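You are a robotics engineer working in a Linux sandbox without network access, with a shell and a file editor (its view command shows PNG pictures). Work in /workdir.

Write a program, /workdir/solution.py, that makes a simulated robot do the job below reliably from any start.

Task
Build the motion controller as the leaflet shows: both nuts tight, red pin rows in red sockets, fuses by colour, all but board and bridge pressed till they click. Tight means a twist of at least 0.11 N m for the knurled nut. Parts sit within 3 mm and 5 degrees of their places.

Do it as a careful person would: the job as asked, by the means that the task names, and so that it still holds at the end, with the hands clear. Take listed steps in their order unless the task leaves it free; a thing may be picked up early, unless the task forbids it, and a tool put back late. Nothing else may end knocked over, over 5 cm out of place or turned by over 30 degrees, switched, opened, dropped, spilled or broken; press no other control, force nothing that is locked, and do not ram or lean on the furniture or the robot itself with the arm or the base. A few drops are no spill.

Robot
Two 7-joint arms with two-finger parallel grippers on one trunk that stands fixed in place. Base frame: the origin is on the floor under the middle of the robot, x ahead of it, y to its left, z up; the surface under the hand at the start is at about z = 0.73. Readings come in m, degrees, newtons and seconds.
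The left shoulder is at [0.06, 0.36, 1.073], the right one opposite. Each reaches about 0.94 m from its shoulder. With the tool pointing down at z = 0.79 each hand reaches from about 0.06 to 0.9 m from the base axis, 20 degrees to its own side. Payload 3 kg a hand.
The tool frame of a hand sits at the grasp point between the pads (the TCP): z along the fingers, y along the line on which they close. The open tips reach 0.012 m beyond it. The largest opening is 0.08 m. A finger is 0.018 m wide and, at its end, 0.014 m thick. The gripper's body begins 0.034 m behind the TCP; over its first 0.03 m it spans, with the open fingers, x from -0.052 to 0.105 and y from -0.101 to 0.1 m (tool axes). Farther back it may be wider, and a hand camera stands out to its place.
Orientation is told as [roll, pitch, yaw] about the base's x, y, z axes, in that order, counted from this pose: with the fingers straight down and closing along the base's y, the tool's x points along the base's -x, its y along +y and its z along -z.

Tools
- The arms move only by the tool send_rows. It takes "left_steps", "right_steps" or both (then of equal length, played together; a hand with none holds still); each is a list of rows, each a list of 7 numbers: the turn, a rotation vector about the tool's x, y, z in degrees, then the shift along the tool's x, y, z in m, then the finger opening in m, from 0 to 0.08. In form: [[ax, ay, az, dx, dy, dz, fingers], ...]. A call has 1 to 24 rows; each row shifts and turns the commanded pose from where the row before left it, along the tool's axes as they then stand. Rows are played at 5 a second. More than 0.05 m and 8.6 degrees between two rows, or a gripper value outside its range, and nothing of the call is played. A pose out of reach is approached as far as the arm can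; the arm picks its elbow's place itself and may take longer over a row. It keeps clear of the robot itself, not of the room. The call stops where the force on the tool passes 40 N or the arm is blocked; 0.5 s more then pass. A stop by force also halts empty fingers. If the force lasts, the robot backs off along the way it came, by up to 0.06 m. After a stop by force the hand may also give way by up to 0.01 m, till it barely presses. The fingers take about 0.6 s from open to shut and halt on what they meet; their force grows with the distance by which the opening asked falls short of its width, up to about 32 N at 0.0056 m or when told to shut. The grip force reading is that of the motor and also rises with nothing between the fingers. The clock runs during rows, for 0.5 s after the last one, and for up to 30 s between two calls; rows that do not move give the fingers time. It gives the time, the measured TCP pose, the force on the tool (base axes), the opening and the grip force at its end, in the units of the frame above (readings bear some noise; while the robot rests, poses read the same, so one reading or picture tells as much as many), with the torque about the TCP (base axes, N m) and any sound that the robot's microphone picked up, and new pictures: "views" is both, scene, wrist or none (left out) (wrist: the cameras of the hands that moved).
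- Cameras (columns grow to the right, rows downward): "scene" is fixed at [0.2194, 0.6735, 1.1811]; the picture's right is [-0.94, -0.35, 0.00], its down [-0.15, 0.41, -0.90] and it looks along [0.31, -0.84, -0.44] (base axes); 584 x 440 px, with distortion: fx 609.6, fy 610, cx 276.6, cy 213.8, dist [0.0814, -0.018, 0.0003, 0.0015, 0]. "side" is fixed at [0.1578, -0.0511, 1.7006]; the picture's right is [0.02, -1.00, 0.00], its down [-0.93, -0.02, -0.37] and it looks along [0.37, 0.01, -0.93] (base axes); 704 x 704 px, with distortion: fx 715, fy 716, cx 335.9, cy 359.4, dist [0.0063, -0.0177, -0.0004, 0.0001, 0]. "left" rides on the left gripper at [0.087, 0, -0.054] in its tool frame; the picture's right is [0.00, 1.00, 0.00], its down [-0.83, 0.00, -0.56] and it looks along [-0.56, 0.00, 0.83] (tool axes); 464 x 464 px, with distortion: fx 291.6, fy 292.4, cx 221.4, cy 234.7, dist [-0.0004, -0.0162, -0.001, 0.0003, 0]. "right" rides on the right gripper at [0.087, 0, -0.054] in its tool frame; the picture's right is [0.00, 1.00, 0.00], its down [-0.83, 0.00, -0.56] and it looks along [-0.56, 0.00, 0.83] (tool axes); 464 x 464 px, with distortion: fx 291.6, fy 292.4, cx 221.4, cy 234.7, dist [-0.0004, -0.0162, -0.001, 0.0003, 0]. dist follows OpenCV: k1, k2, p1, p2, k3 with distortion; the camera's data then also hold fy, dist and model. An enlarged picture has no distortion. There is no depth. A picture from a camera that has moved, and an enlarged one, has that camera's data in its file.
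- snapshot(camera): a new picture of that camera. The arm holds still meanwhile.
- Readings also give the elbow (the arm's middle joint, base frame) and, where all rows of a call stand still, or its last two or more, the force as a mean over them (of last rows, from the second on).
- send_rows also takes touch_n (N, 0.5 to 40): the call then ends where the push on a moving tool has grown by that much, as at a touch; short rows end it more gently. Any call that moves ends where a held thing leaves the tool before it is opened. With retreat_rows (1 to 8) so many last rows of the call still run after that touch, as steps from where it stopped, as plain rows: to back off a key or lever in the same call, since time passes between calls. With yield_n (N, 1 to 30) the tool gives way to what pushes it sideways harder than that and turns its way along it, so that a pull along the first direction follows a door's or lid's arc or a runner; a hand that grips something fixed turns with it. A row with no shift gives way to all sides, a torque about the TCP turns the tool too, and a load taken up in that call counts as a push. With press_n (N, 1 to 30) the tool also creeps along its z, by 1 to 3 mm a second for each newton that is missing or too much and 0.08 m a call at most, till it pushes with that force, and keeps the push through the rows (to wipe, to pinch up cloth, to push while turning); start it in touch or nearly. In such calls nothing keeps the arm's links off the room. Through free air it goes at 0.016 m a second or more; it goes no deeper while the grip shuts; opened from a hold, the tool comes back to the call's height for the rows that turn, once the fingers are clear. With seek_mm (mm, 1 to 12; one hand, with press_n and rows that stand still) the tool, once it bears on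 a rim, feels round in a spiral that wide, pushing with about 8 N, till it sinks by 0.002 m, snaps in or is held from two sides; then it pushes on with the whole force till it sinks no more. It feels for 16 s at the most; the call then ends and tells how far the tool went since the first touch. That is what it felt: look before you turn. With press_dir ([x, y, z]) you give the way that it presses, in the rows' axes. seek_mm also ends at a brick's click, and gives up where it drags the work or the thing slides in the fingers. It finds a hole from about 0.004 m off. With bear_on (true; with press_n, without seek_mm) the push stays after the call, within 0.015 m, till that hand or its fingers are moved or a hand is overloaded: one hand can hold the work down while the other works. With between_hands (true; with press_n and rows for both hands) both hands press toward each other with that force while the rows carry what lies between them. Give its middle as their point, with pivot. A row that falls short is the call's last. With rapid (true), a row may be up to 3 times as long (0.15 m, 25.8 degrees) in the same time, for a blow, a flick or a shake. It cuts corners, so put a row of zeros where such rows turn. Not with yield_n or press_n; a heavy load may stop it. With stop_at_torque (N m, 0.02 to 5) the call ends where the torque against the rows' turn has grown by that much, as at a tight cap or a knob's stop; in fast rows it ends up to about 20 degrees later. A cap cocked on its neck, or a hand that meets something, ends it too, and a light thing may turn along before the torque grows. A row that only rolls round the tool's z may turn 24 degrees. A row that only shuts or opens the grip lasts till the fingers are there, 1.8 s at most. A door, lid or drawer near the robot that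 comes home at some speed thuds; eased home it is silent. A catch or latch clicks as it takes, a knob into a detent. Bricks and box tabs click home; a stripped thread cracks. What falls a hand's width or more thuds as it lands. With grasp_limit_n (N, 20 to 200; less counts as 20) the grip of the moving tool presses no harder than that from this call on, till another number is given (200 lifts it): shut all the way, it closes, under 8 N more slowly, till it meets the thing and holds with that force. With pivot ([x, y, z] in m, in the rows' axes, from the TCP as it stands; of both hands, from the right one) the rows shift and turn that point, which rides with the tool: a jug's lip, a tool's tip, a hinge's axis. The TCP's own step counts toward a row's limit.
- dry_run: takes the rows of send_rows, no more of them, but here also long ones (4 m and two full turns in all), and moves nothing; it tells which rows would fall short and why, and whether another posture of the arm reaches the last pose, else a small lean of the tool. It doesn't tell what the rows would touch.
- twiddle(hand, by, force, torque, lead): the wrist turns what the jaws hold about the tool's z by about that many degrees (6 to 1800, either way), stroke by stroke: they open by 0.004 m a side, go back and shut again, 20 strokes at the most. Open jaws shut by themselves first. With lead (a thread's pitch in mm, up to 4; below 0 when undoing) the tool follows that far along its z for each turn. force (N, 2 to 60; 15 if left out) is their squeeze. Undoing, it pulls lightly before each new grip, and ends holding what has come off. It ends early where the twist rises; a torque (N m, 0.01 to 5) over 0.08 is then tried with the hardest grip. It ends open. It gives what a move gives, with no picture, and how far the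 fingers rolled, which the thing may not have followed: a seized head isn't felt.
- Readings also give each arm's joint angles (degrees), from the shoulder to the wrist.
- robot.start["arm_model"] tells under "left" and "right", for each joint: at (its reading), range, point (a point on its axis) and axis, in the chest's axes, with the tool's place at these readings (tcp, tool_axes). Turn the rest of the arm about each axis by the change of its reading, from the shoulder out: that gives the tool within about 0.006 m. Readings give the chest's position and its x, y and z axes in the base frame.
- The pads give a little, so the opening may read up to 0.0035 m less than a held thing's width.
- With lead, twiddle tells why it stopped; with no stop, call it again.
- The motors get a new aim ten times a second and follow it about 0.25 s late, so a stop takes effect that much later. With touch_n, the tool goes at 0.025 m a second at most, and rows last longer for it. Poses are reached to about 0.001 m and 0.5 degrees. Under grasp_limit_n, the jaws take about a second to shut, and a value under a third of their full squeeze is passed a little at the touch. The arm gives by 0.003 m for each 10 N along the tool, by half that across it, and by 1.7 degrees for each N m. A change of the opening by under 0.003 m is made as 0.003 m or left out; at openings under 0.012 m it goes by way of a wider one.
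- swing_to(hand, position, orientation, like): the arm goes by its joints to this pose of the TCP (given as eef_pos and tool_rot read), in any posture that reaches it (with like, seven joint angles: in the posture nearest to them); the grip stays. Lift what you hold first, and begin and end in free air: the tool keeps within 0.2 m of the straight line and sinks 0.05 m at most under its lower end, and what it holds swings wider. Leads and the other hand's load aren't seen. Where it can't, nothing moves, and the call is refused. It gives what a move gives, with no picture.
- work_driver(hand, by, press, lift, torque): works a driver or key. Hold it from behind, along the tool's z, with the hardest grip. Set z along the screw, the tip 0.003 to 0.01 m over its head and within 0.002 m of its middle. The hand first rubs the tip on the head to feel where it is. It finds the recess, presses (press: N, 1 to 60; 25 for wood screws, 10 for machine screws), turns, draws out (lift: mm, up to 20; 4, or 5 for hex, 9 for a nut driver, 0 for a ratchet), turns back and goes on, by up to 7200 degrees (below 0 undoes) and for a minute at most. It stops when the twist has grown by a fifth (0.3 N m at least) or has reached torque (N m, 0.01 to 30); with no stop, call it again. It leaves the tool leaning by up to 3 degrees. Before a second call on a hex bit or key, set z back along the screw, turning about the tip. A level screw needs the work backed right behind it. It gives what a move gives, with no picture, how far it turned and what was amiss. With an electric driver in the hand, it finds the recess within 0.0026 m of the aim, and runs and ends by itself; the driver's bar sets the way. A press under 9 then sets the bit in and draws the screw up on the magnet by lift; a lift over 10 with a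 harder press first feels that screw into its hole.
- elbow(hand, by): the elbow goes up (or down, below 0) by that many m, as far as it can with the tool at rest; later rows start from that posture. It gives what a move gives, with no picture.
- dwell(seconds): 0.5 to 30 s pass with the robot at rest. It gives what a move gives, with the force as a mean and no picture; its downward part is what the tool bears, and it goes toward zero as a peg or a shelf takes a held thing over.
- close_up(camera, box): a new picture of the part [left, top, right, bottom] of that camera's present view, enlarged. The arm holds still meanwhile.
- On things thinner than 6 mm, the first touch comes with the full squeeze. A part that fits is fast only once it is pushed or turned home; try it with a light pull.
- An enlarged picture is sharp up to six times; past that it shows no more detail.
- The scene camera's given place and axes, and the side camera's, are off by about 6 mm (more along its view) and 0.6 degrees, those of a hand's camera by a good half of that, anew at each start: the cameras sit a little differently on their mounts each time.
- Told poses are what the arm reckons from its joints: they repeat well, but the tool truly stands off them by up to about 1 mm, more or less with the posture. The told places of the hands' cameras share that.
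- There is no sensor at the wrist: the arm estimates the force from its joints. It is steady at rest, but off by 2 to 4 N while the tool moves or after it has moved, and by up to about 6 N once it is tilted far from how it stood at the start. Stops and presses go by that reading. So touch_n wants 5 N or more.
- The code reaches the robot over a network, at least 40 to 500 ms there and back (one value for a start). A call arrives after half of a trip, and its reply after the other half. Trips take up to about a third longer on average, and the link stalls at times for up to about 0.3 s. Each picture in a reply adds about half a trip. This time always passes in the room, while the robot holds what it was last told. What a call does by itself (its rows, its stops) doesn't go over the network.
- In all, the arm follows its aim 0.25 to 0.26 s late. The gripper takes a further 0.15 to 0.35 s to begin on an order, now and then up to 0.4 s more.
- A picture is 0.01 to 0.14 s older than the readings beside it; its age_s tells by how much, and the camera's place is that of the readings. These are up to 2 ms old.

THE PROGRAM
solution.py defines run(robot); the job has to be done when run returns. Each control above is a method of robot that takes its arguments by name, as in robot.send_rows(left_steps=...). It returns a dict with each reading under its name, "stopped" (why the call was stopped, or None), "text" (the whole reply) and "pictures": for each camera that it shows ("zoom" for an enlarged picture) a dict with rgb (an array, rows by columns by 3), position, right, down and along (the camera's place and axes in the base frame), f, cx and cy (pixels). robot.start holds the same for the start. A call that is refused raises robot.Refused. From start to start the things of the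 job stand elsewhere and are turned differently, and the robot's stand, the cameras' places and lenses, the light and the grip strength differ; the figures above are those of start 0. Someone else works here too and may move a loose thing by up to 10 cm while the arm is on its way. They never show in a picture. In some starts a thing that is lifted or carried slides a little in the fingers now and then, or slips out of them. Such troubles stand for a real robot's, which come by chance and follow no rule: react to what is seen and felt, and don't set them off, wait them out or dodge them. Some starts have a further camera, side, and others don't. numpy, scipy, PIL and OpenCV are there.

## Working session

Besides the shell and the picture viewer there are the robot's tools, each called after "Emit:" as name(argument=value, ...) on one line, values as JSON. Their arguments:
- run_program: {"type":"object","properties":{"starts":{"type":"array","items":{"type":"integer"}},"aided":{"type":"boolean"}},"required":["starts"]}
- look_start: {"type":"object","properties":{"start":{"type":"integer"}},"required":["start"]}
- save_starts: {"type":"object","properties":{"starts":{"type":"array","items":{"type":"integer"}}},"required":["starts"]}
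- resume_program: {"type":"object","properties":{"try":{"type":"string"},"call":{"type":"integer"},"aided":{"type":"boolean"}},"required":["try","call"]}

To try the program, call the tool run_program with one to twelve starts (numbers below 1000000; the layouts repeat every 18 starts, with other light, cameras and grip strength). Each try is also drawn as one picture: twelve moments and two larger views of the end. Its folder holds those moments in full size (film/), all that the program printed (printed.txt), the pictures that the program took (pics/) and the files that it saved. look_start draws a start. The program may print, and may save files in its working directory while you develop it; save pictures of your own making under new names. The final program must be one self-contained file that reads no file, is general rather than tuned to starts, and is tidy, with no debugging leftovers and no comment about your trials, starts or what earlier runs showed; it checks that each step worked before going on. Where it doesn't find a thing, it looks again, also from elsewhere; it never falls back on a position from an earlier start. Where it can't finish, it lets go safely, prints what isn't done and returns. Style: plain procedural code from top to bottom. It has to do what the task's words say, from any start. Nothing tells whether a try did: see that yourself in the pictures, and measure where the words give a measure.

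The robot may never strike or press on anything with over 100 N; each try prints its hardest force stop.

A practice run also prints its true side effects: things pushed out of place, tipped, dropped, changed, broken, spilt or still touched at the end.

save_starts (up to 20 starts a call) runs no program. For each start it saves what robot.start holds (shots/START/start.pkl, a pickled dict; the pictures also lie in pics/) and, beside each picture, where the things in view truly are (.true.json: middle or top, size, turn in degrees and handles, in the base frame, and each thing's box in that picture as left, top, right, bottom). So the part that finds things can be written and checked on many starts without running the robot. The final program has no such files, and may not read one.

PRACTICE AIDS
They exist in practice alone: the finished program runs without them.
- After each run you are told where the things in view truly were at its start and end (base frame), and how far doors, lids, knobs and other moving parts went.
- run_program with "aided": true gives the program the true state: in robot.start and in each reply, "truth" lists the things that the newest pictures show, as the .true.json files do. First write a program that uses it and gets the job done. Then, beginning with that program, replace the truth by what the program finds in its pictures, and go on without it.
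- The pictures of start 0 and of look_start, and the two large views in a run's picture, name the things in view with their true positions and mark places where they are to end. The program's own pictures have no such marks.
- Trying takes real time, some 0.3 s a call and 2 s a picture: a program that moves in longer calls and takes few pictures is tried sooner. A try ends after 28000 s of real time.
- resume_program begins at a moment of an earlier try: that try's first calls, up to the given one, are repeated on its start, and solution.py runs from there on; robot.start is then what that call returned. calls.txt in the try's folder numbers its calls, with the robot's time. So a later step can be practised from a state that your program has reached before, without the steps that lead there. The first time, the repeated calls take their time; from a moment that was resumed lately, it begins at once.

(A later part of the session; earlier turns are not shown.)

```bash
cd /workdir && wc -l src/*.py && cat src/a_head.py src/b_arm.py src/c_model.py src/d_parts.py
```

```text
    94 src/a_head.py
   164 src/b_arm.py
   294 src/c_model.py
   140 src/d_parts.py
   254 src/e_motion.py
    89 src/f_look.py
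   208 src/g_survey.py
   447 src/h_plan.py
   330 src/i_measure.py
   267 src/j_handle.py
   258 src/k_seat.py
  2545 total
"""Builds the motion controller from the leaflet with two arms.

The hand cameras are calibrated on the fingers. Every part is found by colour and measured by
fitting a model of its edges to enlarged pictures. Parts that lie on their side are stood up by
passing them from one hand to the other. Each move is checked against a model of the room, and
each step is checked before the next one begins.

Poses are 4 x 4 matrices in metres; the sizes of parts are written in millimetres.
"""
import itertools

import cv2
import numpy as np
from scipy import ndimage
from scipy.spatial import ConvexHull
from scipy.spatial.transform import Rotation

MM = 0.001
SIGNS = np.array(list(itertools.product((-1, 1), repeat=3)))
HANDS = ("right", "left")
OTHER = {"left": "right", "right": "left"}

# What the program knows at present: the robot, its last readings, the room and the things in it.
state = {}
arms = {"right": {}, "left": {}}
things = []


class Trouble(Exception):
    """A step did not work."""


# ---------------------------------------------------------------------------------------------
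# Poses
# ---------------------------------------------------------------------------------------------

def pose(position=(0, 0, 0), rotation=None):
    result = np.eye(4)
    result[:3, 3] = position
    if rotation is not None:
        result[:3, :3] = rotation
    return result


def shift(x=0.0, y=0.0, z=0.0):
    return pose((x, y, z))


def turn(axis, degrees):
    return pose(rotation=Rotation.from_euler(axis, degrees, degrees=True).as_matrix())


def from_vector(vector):
    """The pose of a shift (m) and a rotation vector (radians)."""
    return pose(vector[:3], Rotation.from_rotvec(vector[3:]).as_matrix())


def to_vector(matrix):
    return np.r_[matrix[:3, 3], Rotation.from_matrix(matrix[:3, :3]).as_rotvec()]


def inverse(matrix):
    return np.linalg.inv(matrix)


def moved(matrix, points):
    return np.asarray(points, float) @ matrix[:3, :3].T + matrix[:3, 3]


def raised(matrix, height):
    return shift(z=height) @ matrix


def apart(first, second):
    """The distance (m) and the angle (degrees) between two poses."""
    step = to_vector(inverse(first) @ second)
    return np.linalg.norm(step[:3]), np.degrees(np.linalg.norm(step[3:]))


def is_near(first, second, distance, angle):
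    return np.less(apart(first, second), (distance, angle)).all()


def unit(vector):
    return vector / (np.linalg.norm(vector, axis=-1, keepdims=True) + 1e-12)


FINGERS_DOWN = turn("y", 180)


def hand_pose(position, yaw=0.0, pitch=0.0):
    return pose(position) @ turn("z", yaw) @ turn("y", pitch) @ FINGERS_DOWN


# ---------------------------------------------------------------------------------------------
# The shape and the reach of the arms
# ---------------------------------------------------------------------------------------------

# The right arm's links (offset, length, twist) and the mapping from their angles to the joints'
# readings. The left arm is its mirror image.
LINKS = ((0, 0, 0), (0, 0, -90), (0, 0.316, 90), (0.0825, 0, 90), (-0.0825, 0.384, -90), (0, 0, 90),
         (0.088, 0, 90))
LINK_FRAMES = [turn("x", twist) @ shift(offset, 0, length) for offset, length, twist in LINKS]
TOOL_ON_WRIST = shift(z=0.207) @ turn("z", 135)
JOINT_SIGN = np.array([1, 1, 1, -1, 1, -1, 1])
JOINT_ZERO = np.array([0, 0, 0, 0, 0, 180, -45])
SHOULDER = np.array([0.06, -0.36, 1.073])
MIRROR = {"right": np.eye(4), "left": np.diag([1.0, -1, 1, 1])}
JOINT_LOW = np.array([-150, -90, -150, -165, -152, 12, -152])
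JOINT_HIGH = np.array([150, 90, 150, -34, 152, 200, 152])


def lump(low, high, radius=0.0):
    """A box with rounded edges, given in mm, as one row: middle, axes, half sizes, radius."""
    low, high = np.array(low) * MM, np.array(high) * MM
    return np.r_[(low + high) / 2, np.eye(3).ravel(), np.abs(high - low) / 2, radius * MM][None]


def placed(matrix, lumps):
    """The lumps at one pose, or at each of a stack of poses."""
    rotation = matrix[..., None, :3, :3]
    middle = (rotation @ lumps[:, :3, None])[..., 0] + matrix[..., None, :3, 3]
    axes = rotation @ lumps[:, 3:12].reshape(-1, 3, 3)
    sizes = np.broadcast_to(lumps[:, 12:], middle.shape[:-1] + (4,))
    return np.concatenate([middle, axes.reshape(middle.shape[:-1] + (9,)), sizes], -1)


def corners_of(lumps):
    return (lumps[:, None, :3] + (SIGNS * (lumps[:, None, 12:15] + lumps[:, None, 15:]))
            @ lumps[:, 3:12].reshape(-1, 3, 3).transpose(0, 2, 1)).reshape(-1, 3)


def clearance(lumps, others, limit=0.05):
    """How far a set of lumps, or each of a stack of sets, at least stays from the others."""
    flat = lumps.reshape(-1, 16)
    result = np.full(len(flat), limit)
    axes = others[:, 3:12].reshape(-1, 3, 3)
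    local = np.abs((flat[:, :3] @ axes).transpose(1, 0, 2) - np.einsum("ni,nij->nj", others[:, :3], axes))
    rough = np.linalg.norm(np.maximum(local - others[:, 12:15], 0), axis=2) - others[:, 15]
    rough -= (np.linalg.norm(flat[:, 12:15], axis=1) + flat[:, 15])[:, None]
    rows, columns = np.nonzero(rough < limit)
    for begin in range(0, len(rows), 20000):
        i, j = rows[begin:begin + 20000], columns[begin:begin + 20000]
        a, b = flat[i], others[j]
        axes_a = a[:, 3:12].reshape(-1, 3, 3)
        relative = axes_a.transpose(0, 2, 1) @ axes[j]
        between = np.einsum("ni,nij->nj", b[:, :3] - a[:, :3], axes_a)
        own, theirs = np.broadcast_to(np.eye(3), relative.shape), relative.transpose(0, 2, 1)
        near_a = np.clip(between, -a[:, 12:15], a[:, 12:15])
        towards = np.clip(np.einsum("ni,nij->nj", near_a - between, relative), -b[:, 12:15], b[:, 12:15])
        near_b = between + np.einsum("nij,nj->ni", relative, towards)
        nearest = near_b - np.clip(near_b, -a[:, 12:15], a[:, 12:15])
        crossed = np.cross(own[:, :, None], theirs[:, None]).reshape(-1, 9, 3)
        ways = np.concatenate([own, theirs, crossed, nearest[:, None]], 1)
        length = np.linalg.norm(ways, axis=2)
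        span = (np.abs(ways @ between[:, :, None]) - np.abs(ways) @ a[:, 12:15, None]
                - np.abs(ways @ relative) @ b[:, 12:15, None])[..., 0]
        gap = np.where(length > 1e-5, span / np.maximum(length, 1e-5), -1).max(1) - a[:, 15] - b[:, 15]
        np.minimum.at(result, i, np.maximum(gap, rough[i, j]))
    return result.reshape(lumps.shape[:-1]).min(-1)


ARM_LUMPS = ((0, lump((0, 0, -300), (0, 0, -60), 75)), (0, lump((0, -75, 0), (0, 75, 0), 60)),
             (2, lump((0, 0, -250), (0, 0, -70), 62)), (3, lump((0, 0, -58), (0, 0, 58), 57)),
             (4, lump((0, 0, -320), (0, 0, -220), 60)), (4, lump((-10, 50, -200), (10, 80, -140), 32)),
             (4, lump((-10, 80, -140), (10, 95, -30), 28)), (4, lump((0, 0, 0), (0, 80, 0), 54)),
             (5, lump((10, -5, 0), (88, 32, 0), 50)), (6, lump((0, 0, 10), (0, 0, 70), 46)),
             (6, placed(turn("z", 45), lump((40, -14, 76), (68, 14, 86), 18))))
PALM = np.vstack([lump((-15, -94, -50), (15, 94, -40), 6), lump((-14, -93, -98), (14, 93, -55), 10),
                  lump((-52, -17, -82), (-28, 17, -44)), lump((40, -7, -85), (85, 7, -62)),
                  placed(shift(0.089, 0, -0.062) @ turn("y", -34), lump((-13, -13, -13), (13, 13, 13)))])
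FINGER = np.vstack([lump((-9, 0, -7), (9, 15, 12)), lump((-10, 8, -20), (10, 22, -7)),
                    lump((-11, 10, -35), (11, 26, -20))])


def finger_lumps(opening):
    one = placed(shift(y=opening / 2), FINGER)
    return np.vstack([one, placed(turn("z", 180), one)])


def hand_lumps(opening):
    return np.vstack([finger_lumps(opening), PALM])


def spins(radians):
    """A stack of turns about z."""
    result = np.zeros(np.shape(radians) + (4, 4)) + np.eye(4)
    result[..., 0, 0] = result[..., 1, 1] = np.cos(radians)
    result[..., 1, 0] = np.sin(radians)
    result[..., 0, 1] = -result[..., 1, 0]
    return result


def link_poses(hand, angles):
    """The pose of each link, for link angles in degrees (one posture or a stack)."""
    frame, frames = MIRROR[hand] @ pose(SHOULDER), []
    for index, link in enumerate(LINK_FRAMES):
        frame = frame @ link @ spins(np.radians(angles[..., index]))
        frames.append(frame)
    return frames


def tool_pose(hand, angles):
    return link_poses(hand, angles)[6] @ TOOL_ON_WRIST @ MIRROR[hand]


def arm_lumps(hand, angles, on_tool):
    frames = link_poses(hand, angles)
    return np.concatenate([placed(frames[link], lumps) for link, lumps in ARM_LUMPS]
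                          + [placed(frames[6] @ TOOL_ON_WRIST @ MIRROR[hand], on_tool)], -2)


def solve_links(wrist, q7):
    """For each angle of the last joint, the four postures of the right arm that give the wrist's pose."""
    sixth = wrist @ spins(-q7) @ inverse(LINK_FRAMES[6])
    back = np.einsum("nji,nj->ni", sixth[:, :3, :3], SHOULDER - sixth[:, :3, 3])
    upper, fore = np.hypot(0.316, 0.0825), np.hypot(0.384, 0.0825)
    found = []
    with np.errstate(invalid="ignore"):
        q4 = np.arccos((upper ** 2 + fore ** 2 - (back ** 2).sum(1)) / (2 * upper * fore))
        q4 += np.arctan2(0.316, 0.0825) + np.arctan2(0.384, 0.0825) - 2 * np.pi
        across = 0.0825 - 0.0825 * np.cos(q4) - 0.316 * np.sin(q4)
        lean = np.arcsin((0.0825 * np.sin(q4) - 0.316 * np.cos(q4) - 0.384) / np.hypot(back[:, 0], back[:, 1]))
        for angle in (lean, np.pi - lean):
            q6 = angle - np.arctan2(back[:, 1], back[:, 0])
            q5 = np.arctan2(0, across) - np.arctan2(-back[:, 2], np.cos(q6) * back[:, 0] - np.sin(q6) * back[:, 1])
            third = sixth
            for q, link in ((q6, 5), (q5, 4), (q4, 3)):
                third = third @ spins(-q) @ inverse(LINK_FRAMES[link])
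            q2 = np.arccos(np.clip(third[:, 2, 2], -1, 1))
            q1, q3 = np.arctan2(third[:, 1, 2], third[:, 0, 2]), np.arctan2(third[:, 2, 1], -third[:, 2, 0])
            found += [(q1, q2, q3, q4, q5, q6, q7), (q1 + np.pi, -q2, q3 + np.pi, q4, q5, q6, q7)]
        return (np.degrees(found).transpose(0, 2, 1) - JOINT_LOW) % 360 + JOINT_LOW


def all_postures(hand, tool):
    """Postures that reach the tool's pose, a few degrees apart."""
    wrist = MIRROR[hand] @ tool @ MIRROR[hand] @ inverse(TOOL_ON_WRIST)
    q7 = np.radians(np.linspace(JOINT_LOW[6], JOINT_HIGH[6], 150))
    found = solve_links(wrist, q7)
    for _ in range(2):
        allowed = (found <= JOINT_HIGH).all(2)
        if not allowed.any():
            break
        jump = np.nan_to_num(np.abs((np.diff(found, axis=1) + 180) % 360 - 180).max(2), nan=12)
        length = np.r_[0, np.cumsum((jump * (allowed[:, 1:] | allowed[:, :-1])).max(0) + 0.01)]
        q7 = np.interp(np.arange(0, length[-1], 4.0), length, q7)
        found = solve_links(wrist, q7)
    return found[(found <= JOINT_HIGH).all(2)]


def strain(angles):
    """How awkward postures are: twisted links, a stretched arm and joints near their ends."""
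    room = np.minimum(angles - JOINT_LOW, JOINT_HIGH - angles)
    return (((angles / (110, 150, 55, np.inf, 90, np.inf, 170)) ** 2).sum(-1)
            + (np.maximum(1 - room / 20, 0) ** 2).sum(-1))


# ---------------------------------------------------------------------------------------------
# Models made of convex pieces, and what a camera sees of them
# ---------------------------------------------------------------------------------------------

COLOURS = ("wood", "purple", "red", "blue", "navy", "yellow", "green", "orange", "brass", "grey", "black", "any")
ANY = COLOURS.index("any")
WOOD = np.array([160.0, 128, 92])
# Hue and its spread, least and most saturation, least brightness; in glare the colours are paler.
HUES = (("wood", 31, 9.5, 0.31, 0.53, 34), ("purple", 275, 32, 0.25, 2, 20), ("red", 353, 21, 0.4, 2, 24),
        ("blue", 217, 24, 0.42, 2, 24), ("navy", 230, 38, 0.16, 2, 20), ("yellow", 50, 12, 0.62, 2, 50),
        ("green", 125, 52, 0.28, 2, 16), ("orange", 23, 11, 0.56, 2, 45), ("brass", 45, 21, 0.52, 2, 24),
        ("brass", 53, 13, 0.22, 2, 40), ("purple", 300, 38, 0.14, 2, 170), ("blue", 225, 28, 0.17, 2, 170),
        ("green", 115, 42, 0.14, 2, 170), ("red", 358, 16, 0.25, 2, 170))


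def cuboid(colour, x, y, bottom, top, width, depth, bevel=0.0):
    half = np.array([width, depth, top - bottom]) / 2
    corners = SIGNS * half if not bevel else np.vstack([SIGNS * (half - bevel * (1 - axis)) for axis in np.eye(3)])
    return colour, corners + (x, y, (bottom + top) / 2)


def plate(colour, bottom, top, width, depth, radius):
    angles = np.radians(np.arange(0, 91, 22.5))
    arc = np.c_[np.cos(angles), np.sin(angles)] * radius + (width / 2 - radius, depth / 2 - radius)
    return colour, np.vstack([np.c_[arc * sign[:2], np.full(len(arc), top if sign[2] > 0 else bottom)]
                              for sign in SIGNS])


def turned(colour, x, y, profile, sides=20):
    """A round piece from its (height, radius) pairs."""
    angles = np.arange(sides) * 2 * np.pi / sides
    return colour, np.vstack([np.c_[x + radius * np.cos(angles), y + radius * np.sin(angles), 0 * angles + height]
                              for height, radius in profile])


def spot(colour, x, y, height, radius):
    """A round mark or the mouth of a hole in a level face."""
    return turned(colour, x, y, ((height - 0.1, radius), (height + 0.02, radius)), 24)


def make_model(pieces, error=0.07):
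    """A model of these pieces, whose edges lie about that many mm off the real ones."""
    corners, planes, edges, faces, owner = [], [], [], [], []
    for index, (_, points) in enumerate(pieces):
        hull = ConvexHull(points)
        same = np.abs(hull.equations[:, None] - hull.equations).max(2) < 1e-6
        face = same.argmax(1)
        first = sum(map(len, corners))
        for one, (triangle, neighbours) in enumerate(zip(hull.simplices, hull.neighbors)):
            for side, two in enumerate(neighbours):
                if face[one] < face[two]:
                    edges.append(np.delete(triangle, side) + first)
                    faces.append(hull.equations[[one, two], :3])
                    owner.append(index)
        corners.append(points * MM)
        planes.append(hull.equations[np.unique(face)] * (1, 1, 1, MM))
    return dict(corners=np.vstack(corners), planes=planes, edges=np.array(edges), faces=np.array(faces),
                owner=np.array(owner), colour=np.array([COLOURS.index(colour) for colour, _ in pieces]),
                low=np.array([points.min(0) for points in corners]),
                high=np.array([points.max(0) for points in corners]), error=error * MM)


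def middle_of(model):
    return (model["low"].min(0) + model["high"].max(0)) / 2


def project(picture, points):
    local = moved(inverse(picture["pose"]), points)
< truncated lines 340-465 >
... model, candidates, radius, others=(), normal=(0, 0, 1), detail=36, rim=0.0):
    """Slides each candidate pose in its plane to where the colours fit best: (area, share, pose).

    With a rim, bare table is expected that far round the outline.
    """
    eye = picture["pose"][:3, 3]
    scale = picture["f"] / max(moved(inverse(picture["pose"]) @ candidates[0], middle_of(model))[2], 0.03)
    step = max(1, int(round(np.linalg.norm(model["high"].max(0) - model["low"].min(0)) * scale / detail)))
    reach, rim = int(radius * scale / step) + 1, int(np.ceil(rim * scale / step))
    outlines = np.array([project(picture, moved(place, model["corners"])) for place in candidates])
    outlines = np.clip(outlines, -picture["size"], 2 * picture["size"]) / step
    lows, highs = np.int64(np.floor(outlines.min(1))) - rim, np.int64(np.ceil(outlines.max(1))) + 1 + rim
    fields = {colour: evidence(picture, colour, lows.min(0) - reach, highs.max(0) + reach, step)
              for colour in {0, *model["colour"]} - {ANY}}
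    offsets = np.stack(np.meshgrid(*[np.arange(-reach, reach + 1)] * 2), -1).reshape(-1, 2)
    found = []
    for place, low, high in zip(candidates, lows, highs):
        cells = np.stack(np.meshgrid(np.arange(low[0], high[0]), np.arange(low[1], high[1])), -1)
        _, entry, _, colour = cast(picture, (cells.reshape(-1, 2) + 0.5) * step - 0.5, [(model, place), *others])
        entry, colour = entry.reshape(cells.shape[:2]), colour.reshape(cells.shape[:2])
        around = cv2.dilate(np.uint8(entry == 0), np.ones((2 * rim + 1, 2 * rim + 1), np.uint8)) & (entry < 0)
        colour = np.where((entry == 0) & (colour != ANY), colour, around - 1.0)
        (left, top), (right, bottom) = low - lows.min(0), high - lows.min(0) + 2 * reach
        total = np.zeros(len(offsets))
        for index in np.unique(colour[colour >= 0]):
            total += cv2.matchTemplate(fields[index][top:bottom, left:right], np.float32(colour == index),
                                       cv2.TM_CCORR).ravel()
        best = (total - 1e-3 * (offsets ** 2).sum(1)).argmax()
        middle = moved(place, middle_of(model))
        way = rays(picture, project(picture, middle) + offsets[best] * step)
        slid = eye + way * np.dot(middle - eye, normal) / np.dot(way, normal)
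        found.append((total[best] * (step / scale) ** 2, total[best] / max((colour > 0).sum(), 1),
                      pose(slid - middle) @ place))
    return found


def best_matches(*arguments, **options):
    return sorted(match_colours(*arguments, **options), key=lambda match: -match[0])


def find_edges(picture, pixels, edges, window):
    """How far off each edge lies in the picture, along its normal, and how sure that is."""
    steps = np.arange(-np.ceil(window) - 3, np.ceil(window) + 3.1, 0.5)
    normal = edges["normal"]
    at = pixels[:, None] + steps[:, None] * normal[:, None]
    values = sum(cv2.remap(picture["smooth"], np.float32(at + aside * (normal[:, ::-1] * (1, -1))[:, None]), None,
                           cv2.INTER_LINEAR, borderMode=cv2.BORDER_REPLICATE) / 150 for aside in (-1.3, 0, 1.3))
    slope = np.linalg.norm(values[:, 6:-4] - values[:, 4:-6], axis=2)
    u, v = np.clip(np.rint(at).astype(int), 0, picture["size"] - 1).transpose(2, 0, 1)
    own = picture["shares"][edges["inside"][:, None], v, u] / 255
    inner, outer = (own[:, :-12] + own[:, 2:-10]) / 2, (own[:, 12:] + own[:, 10:-2]) / 2
    same = (edges["inside"] == edges["outside"])[:, None]
    colours = (0.25 + 0.75 * inner) * (1 - 0.6 * np.where(same, 1 - outer, outer))
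    before, top, after = slope[:, :-2], slope[:, 1:-1], slope[:, 2:]
    sure = ((top >= before) & (top > after)) * np.clip((top - 2) / 8, 0, None) ** 0.5 * colours
    best = np.arange(len(sure)), (sure * np.exp(-0.7 * (steps[6:-6] / window) ** 2)).argmax(1)
    bend = np.maximum(2 * top - before - after, 1e-6)
    return steps[6:-6][best[1]] + 0.25 * np.clip((after - before) / bend, -1, 1)[best], np.minimum(sure[best], 1)


def fit_pose(pictures, model, place, slack, others=(), axes=None, windows=(6, 4, 2.5, 1.5)):
    """Refines a pose on the edges in the pictures; gives it and the share of the edges that were found.

    slack is how far the pose may stray from the given one along (mm) and about (degrees) the axes.
    """
    axes = np.eye(3) if axes is None else axes
    expected = place
    stiffness = 1 / (np.array(slack) * np.repeat((MM, np.pi / 180), 3)) ** 2
    middle, share = middle_of(model), 0.0
    for window in windows:
        found, centre = [], moved(place, middle)
        for picture in pictures:
            size = np.linalg.norm(np.ptp(project(picture, moved(place, model["corners"])), axis=0))
            edges = visible_edges(picture, model, place, list(others), np.clip(size / 70, 2, 5))
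            if len(edges["points"]) < 8:
                continue
            points = moved(place, edges["points"])
            pixels = project(picture, points)
            error = model["error"] * picture["f"] / np.linalg.norm(centre - picture["pose"][:3, 3])
            grain = max(error, 1)
            offset, weight = find_edges(picture, pixels, edges, window * grain)
            along = np.stack([((project(picture, points + 1e-5 * axis) - pixels) * edges["normal"]).sum(1) / 1e-5
                              for axis in axes.T], 1) / grain
            # All the points of an edge share the error that the model has there.
            variance = 4 + np.bincount(edges["edge"], weight)[edges["edge"]] * (error / grain) ** 2
            found.append((np.c_[along, np.cross((points - centre) @ axes, along)], offset / grain, weight, variance))
        if not found:
            return place, 0.0
        slopes, offsets, weights, variances = map(np.concatenate, zip(*found))
        strayed = np.r_[(centre - moved(expected, middle)) @ axes,
                        to_vector(place @ inverse(expected))[3:] @ axes]
        step = np.zeros(6)
        for tolerance in (1.0, 0.7, 0.5, 0.35, 0.3, 0.3):
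            trust = weights / variances / (1 + ((offsets - slopes @ step) / (window * tolerance)) ** 2)
            step = np.linalg.solve(slopes.T @ (slopes * trust[:, None]) + np.diag(stiffness),
                                   slopes.T @ (trust * offsets) - stiffness * strayed)
        place = pose(centre) @ from_vector(np.r_[axes @ step[:3], axes @ step[3:]]) @ pose(-centre) @ place
        share = np.mean((np.abs(offsets - slopes @ step) < 1) & (weights > 0.15))
    return place, share


# ---------------------------------------------------------------------------------------------
# The parts. Seen from the front of the finished controller, x is to the right, y to the back and
# z up; a part's origin lies in the face on which it is seated.
# ---------------------------------------------------------------------------------------------

STUDS = ((-81, -4), (81, -4))
POST_PINS = ((-99, 30), (99, 30))
DRIVER_SOCKETS = [(x, 31) for x in range(-60, 61, 24)]
FUSE_SOCKETS = {"red": (-50, -4), "blue": (-26, -4), "yellow": (30, -4)}
BLOCK_SOCKETS = ((-56, -39), (-29, -39), (-2, -39))
RADIO_SOCKET = (44, -37)
RACK_HOLDERS = (-49, 0, 49)


def module(colour, row, pins):
    """A small circuit board on a red and a black row of pins."""
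    length = pins * 2.54 + 0.05
    pieces = [cuboid(colour, 0, 0, 2.5, 4.1, 2 * row + 3, length, 0.24)]
    for x, shade in ((-row, "red"), (row, "black")):
        pieces += [cuboid(shade, x, 0, 0, 2.5, 2.8, length, 0.22), cuboid(shade, x, 0, 4.1, 5.1, 2.8, length, 0.22)]
        pieces += [turned("brass", x, 2.54 * (pin - pins / 2 + 0.5), ((-6, 0.42), (0, 0.42)), 4)
                   for pin in range(pins)]
    return pieces


def socket_pair(x, y, row, length):
    return [cuboid("red", x - row, y, 1.6, 10.1, 5.5, length), cuboid("black", x + row, y, 1.6, 10.1, 5.5, length)]


def fan_quarter(x, y):
    """A quarter of the fan, whose top falls towards the label in its middle."""
    colour, points = plate("black", 0, 20, 40, 40, 3.2)
    inner = [(20, 0, 0), (20, 0, 20), (0, 20, 0), (0, 20, 20), (0, 0, 0), (0, 0, 15)]
    return colour, np.vstack([points[(points[:, :2] > 0).all(1)], inner]) * (x, y, 1)


def finger_pair(opening):
    def tip(inner, outer):
        return np.array([(side * x, y, z) for side in (-1, 1) for y in (inner, outer)
                         for x, z in ((8.25, -6.2), (8.25, 9.5), (6.3, 11.5))])

    shank = np.array([(side * x, y, z) for side in (-1, 1)
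                      for x, y, z in ((9, 8.2, -6.2), (9, 15.7, -6.2), (10.4, 17.5, -22.5),
                                      (10.4, 25.3, -22.5))])
    return make_model([(colour, (points + (0, opening / MM / 2, 0)) * (1, side, 1)) for side in (-1, 1)
                       for colour, points in (("black", tip(0, 9.9)), ("any", tip(9.9, 14.9)), ("any", shank))])


FINGER_BACK = make_model([("grey", np.array([(side * x, y, z) for side in (-1, 1) for y in (-0.05, 0.05)
                                             for x, z in ((9, -6.5), (9, 7.6), (8.2, 9.9), (5.5, 11.7))]))])
VENTS = [turned("black", x, y, ((-0.1, 2), (0.02, 2)), 8) for x in range(-60, 61, 8) for y in range(-32, 33, 8)]
SHAPES = {
    "power supply": [cuboid("grey", 0, 0, -32, 0, 214.2, 113.7, 0.8), cuboid("black", 65, -60, -24, -12, 64, 7)]
    + [turned("brass", x, y, ((0, 5.5), (8, 5.5)), 6) for x in (-81, 81) for y in (-44, -4, 43)]
    + [turned("any", x, y, ((8, 2), (18.3, 2), (20, 1)), 12) for x, y in STUDS]
    + [turned("any", 81, 43, ((8, 1.9), (13.5, 1.9), (16.5, 0.6)), 12)]
    + [turned("any", x, y, ((0, 3), (10.3, 3), (12.3, 1.7)), 12) for x, y in POST_PINS] + VENTS,
    "board": [plate("navy", 0, 1.6, 180, 104, 4), cuboid("any", 2.5, -3, 1.6, 23.5, 18.9, 15.9),
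              cuboid("black", 56, -3, 1.6, 2.9, 14, 14)]
    + [spot("any", x, y, 1.6, 2.55) for x, y in STUDS + ((81, 43),)]
    + sum((socket_pair(x, y, 6.35, 22.8) for x, y in DRIVER_SOCKETS), socket_pair(*RADIO_SOCKET, 10.2, 17.6))
    + [cuboid(colour, x, y, 1.6, 10.6, 20.6, 7) for colour, (x, y) in FUSE_SOCKETS.items()]
    + [cuboid("green", x, y, 1.6, 11.1, 18.3, 11.3) for x, y in BLOCK_SOCKETS],
    "bridge": [plate("orange", 0, 7, 214, 48.2, 5), spot("any", 0, 0, 7, 18)]
    + [piece for side in (-1, 1) for piece in (
        cuboid("orange", side * 22.75, 0, 7, 13, 1.6, 47.1), cuboid("orange", 0, side * 22.75, 7, 13, 43.9, 1.6),
        spot("any", side * 48, 0, 7, 13), spot("any", side * 99, 0, 7, 3.6))],
    "rack": [plate("black", 0, 2.5, 132, 28, 4)] + [cuboid("black", x, 0, 2.5, 12, 21.4, 7) for x in RACK_HOLDERS],
    "fan": [fan_quarter(x, y) for x, y, _ in SIGNS[::2]] + [spot("grey", 0, 0, 18.7, 8.2)],
    "driver": module("purple", 6.35, 8) + [cuboid("purple", 0, 0, 4.1, 6.5, 9.6, 14.85, 0.24)]
    + [cuboid("purple", x, 0, 6.5, 17.5, 1.3, 14.85, 0.24) for x in (-4.15, -1.38, 1.38, 4.15)],
    "radio": module("black", 10.2, 6) + [cuboid("grey", 0, 0, 4.1, 10.6, 15.9, 12.9, 0.2)],
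    "block": [cuboid("green", 0, 0, 0, 15, 17, 13, 0.64), cuboid("green", 0, 0, -7.9, 0, 13.6, 6.8, 0.5)]
    + [spot("any", x, 0, 15.1, 2.83) for x in (-4.2, 4.2)]
    + [cuboid("black", x, -6.6, 3.1, 9.3, 5.1, 0.2) for x in (-4.2, 4.2)],
    "nut": [turned("brass", 0, 0, ((4, 8.9), (14, 8.9))), turned("brass", 0, 0, ((0, 6.4), (4, 6.4))),
            spot("any", 0, 0, 14, 3.25), spot("any", 0, 0, 0.08, 3.25)],
    "post": [turned("grey", 0, 0, ((0, 7.2), (49, 7.2))), turned("grey", 0, 0, ((49, 3), (57.5, 3), (59.3, 1.9)))],
    **{colour + " fuse": [cuboid(colour, 0, 0, 0, 11, 18.4, 4.65, 0.3), cuboid(colour, 0, 0, 11, 13, 19.15, 5.5, 0.3)]
       + [cuboid("grey", x, 0, -6.5, 0, 5.1, 0.7) for x in (-4.7, 4.7)] for colour in FUSE_SOCKETS},
}
MODELS = {kind: make_model(pieces, 0.2 if kind == "nut" else 0.07) for kind, pieces in SHAPES.items()}
LARGE = ("power supply", "board", "bridge", "rack", "controller")


def bulk(kind):
    """The room that a part takes up: its pieces if it is large, else one box."""
    low, high = MODELS[kind]["low"] / MM, MODELS[kind]["high"] / MM
    if kind in ("nut", "post"):
        radius = high[0, 0]
        slab = lump((-radius, -radius / 2.4, 0), (radius, radius / 2.4, high[0, 2]))
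        return np.vstack([placed(turn("z", angle), slab) for angle in (0, 45, 90, 135)] + [lump(low[-1], high[-1])])
    if kind in LARGE:
        return np.vstack([lump(one, two) for one, two in zip(low, high) if two[2] - one[2] > 0.5])
    return lump(low.min(0), high.max(0))


BULK = {kind: bulk(kind) for kind in MODELS}
# How many there are of each kind and the colour by which it is found, in the order of the search.
KINDS = {"board": (1, "navy"), "power supply": (1, "grey"), "bridge": (1, "orange"),
         "driver": (6, "purple"), "block": (3, "green"), "red fuse": (1, "red"), "blue fuse": (1, "blue"),
         "yellow fuse": (1, "yellow"), "rack": (1, "black"), "fan": (1, "black"), "nut": (2, "brass"),
         "post": (2, "grey"), "radio": (1, "grey")}
FUSES = [colour + " fuse" for colour in FUSE_SOCKETS]
# The turn about its z after which a part is the same again, and how it lies when loose.
SYMMETRY = {"nut": 15, "post": 15, "fan": 90, "bridge": 180, "rack": 180, **dict.fromkeys(FUSES, 180)}
LYING = {"driver": turn("y", 103) @ turn("z", 180), "block": turn("x", 90), **dict.fromkeys(FUSES, turn("x", 88))}
# The steps of the leaflet, in their order: the part and its seat on the power supply.
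STEPS = [(kind, pose(np.array(seat) * MM)) for kind, seat in (
    ("board", (0, 0, 8)), *(("nut", (x, y, 9.6)) for x, y in STUDS),
    *(("driver", (x, y, 18.1)) for x, y in DRIVER_SOCKETS),
    *((colour + " fuse", (x, y, 18.6)) for colour, (x, y) in FUSE_SOCKETS.items()),
    *(("block", (x, y, 19.1)) for x, y in BLOCK_SOCKETS), ("radio", (*RADIO_SOCKET, 18.1)),
    *(("post", (x, y, 0)) for x, y in POST_PINS), ("bridge", (0, 30, 49)), ("fan", (0, 30, 56)))]


def twins(kind):
    """The turns about its z that leave a part as it was."""
    return [turn("z", angle) for angle in range(0, 360, SYMMETRY.get(kind, 360))]


def ways_to_lie(kind):
    """The turns in which a part can come to rest on the table, the most upright first."""
    solid = np.vstack([points * MM for _, points in SHAPES[kind] if np.ptp(points, axis=0).min() > 0.3])
    faces = ConvexHull(solid).equations
    middle = middle_of(MODELS[kind])
    found = []
    for face in faces[np.argsort(faces[:, 2])]:
        lying = pose(rotation=Rotation.align_vectors([(0, 0, -1)], [face[:3]])[0].as_matrix())
        foot = middle - face[:3] * (face[:3] @ middle + face[3]) + 0.6 * MM * SIGNS[::2] * (1, 1, 0) @ lying[:3, :3]
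        if ((foot @ faces[:, :3].T + faces[:, 3] < 1e-7).all()
                and all((one @ twin)[2, :3] @ lying[2, :3] < 0.98 for one in found for twin in twins(kind))):
            found.append(lying)
    return found[:1] if kind in LARGE else found


WAYS_TO_LIE = {kind: ways_to_lie(kind) for kind in MODELS}
RACK_SEATS = [shift(x * MM, 0, 12 * MM) for x in RACK_HOLDERS]
```

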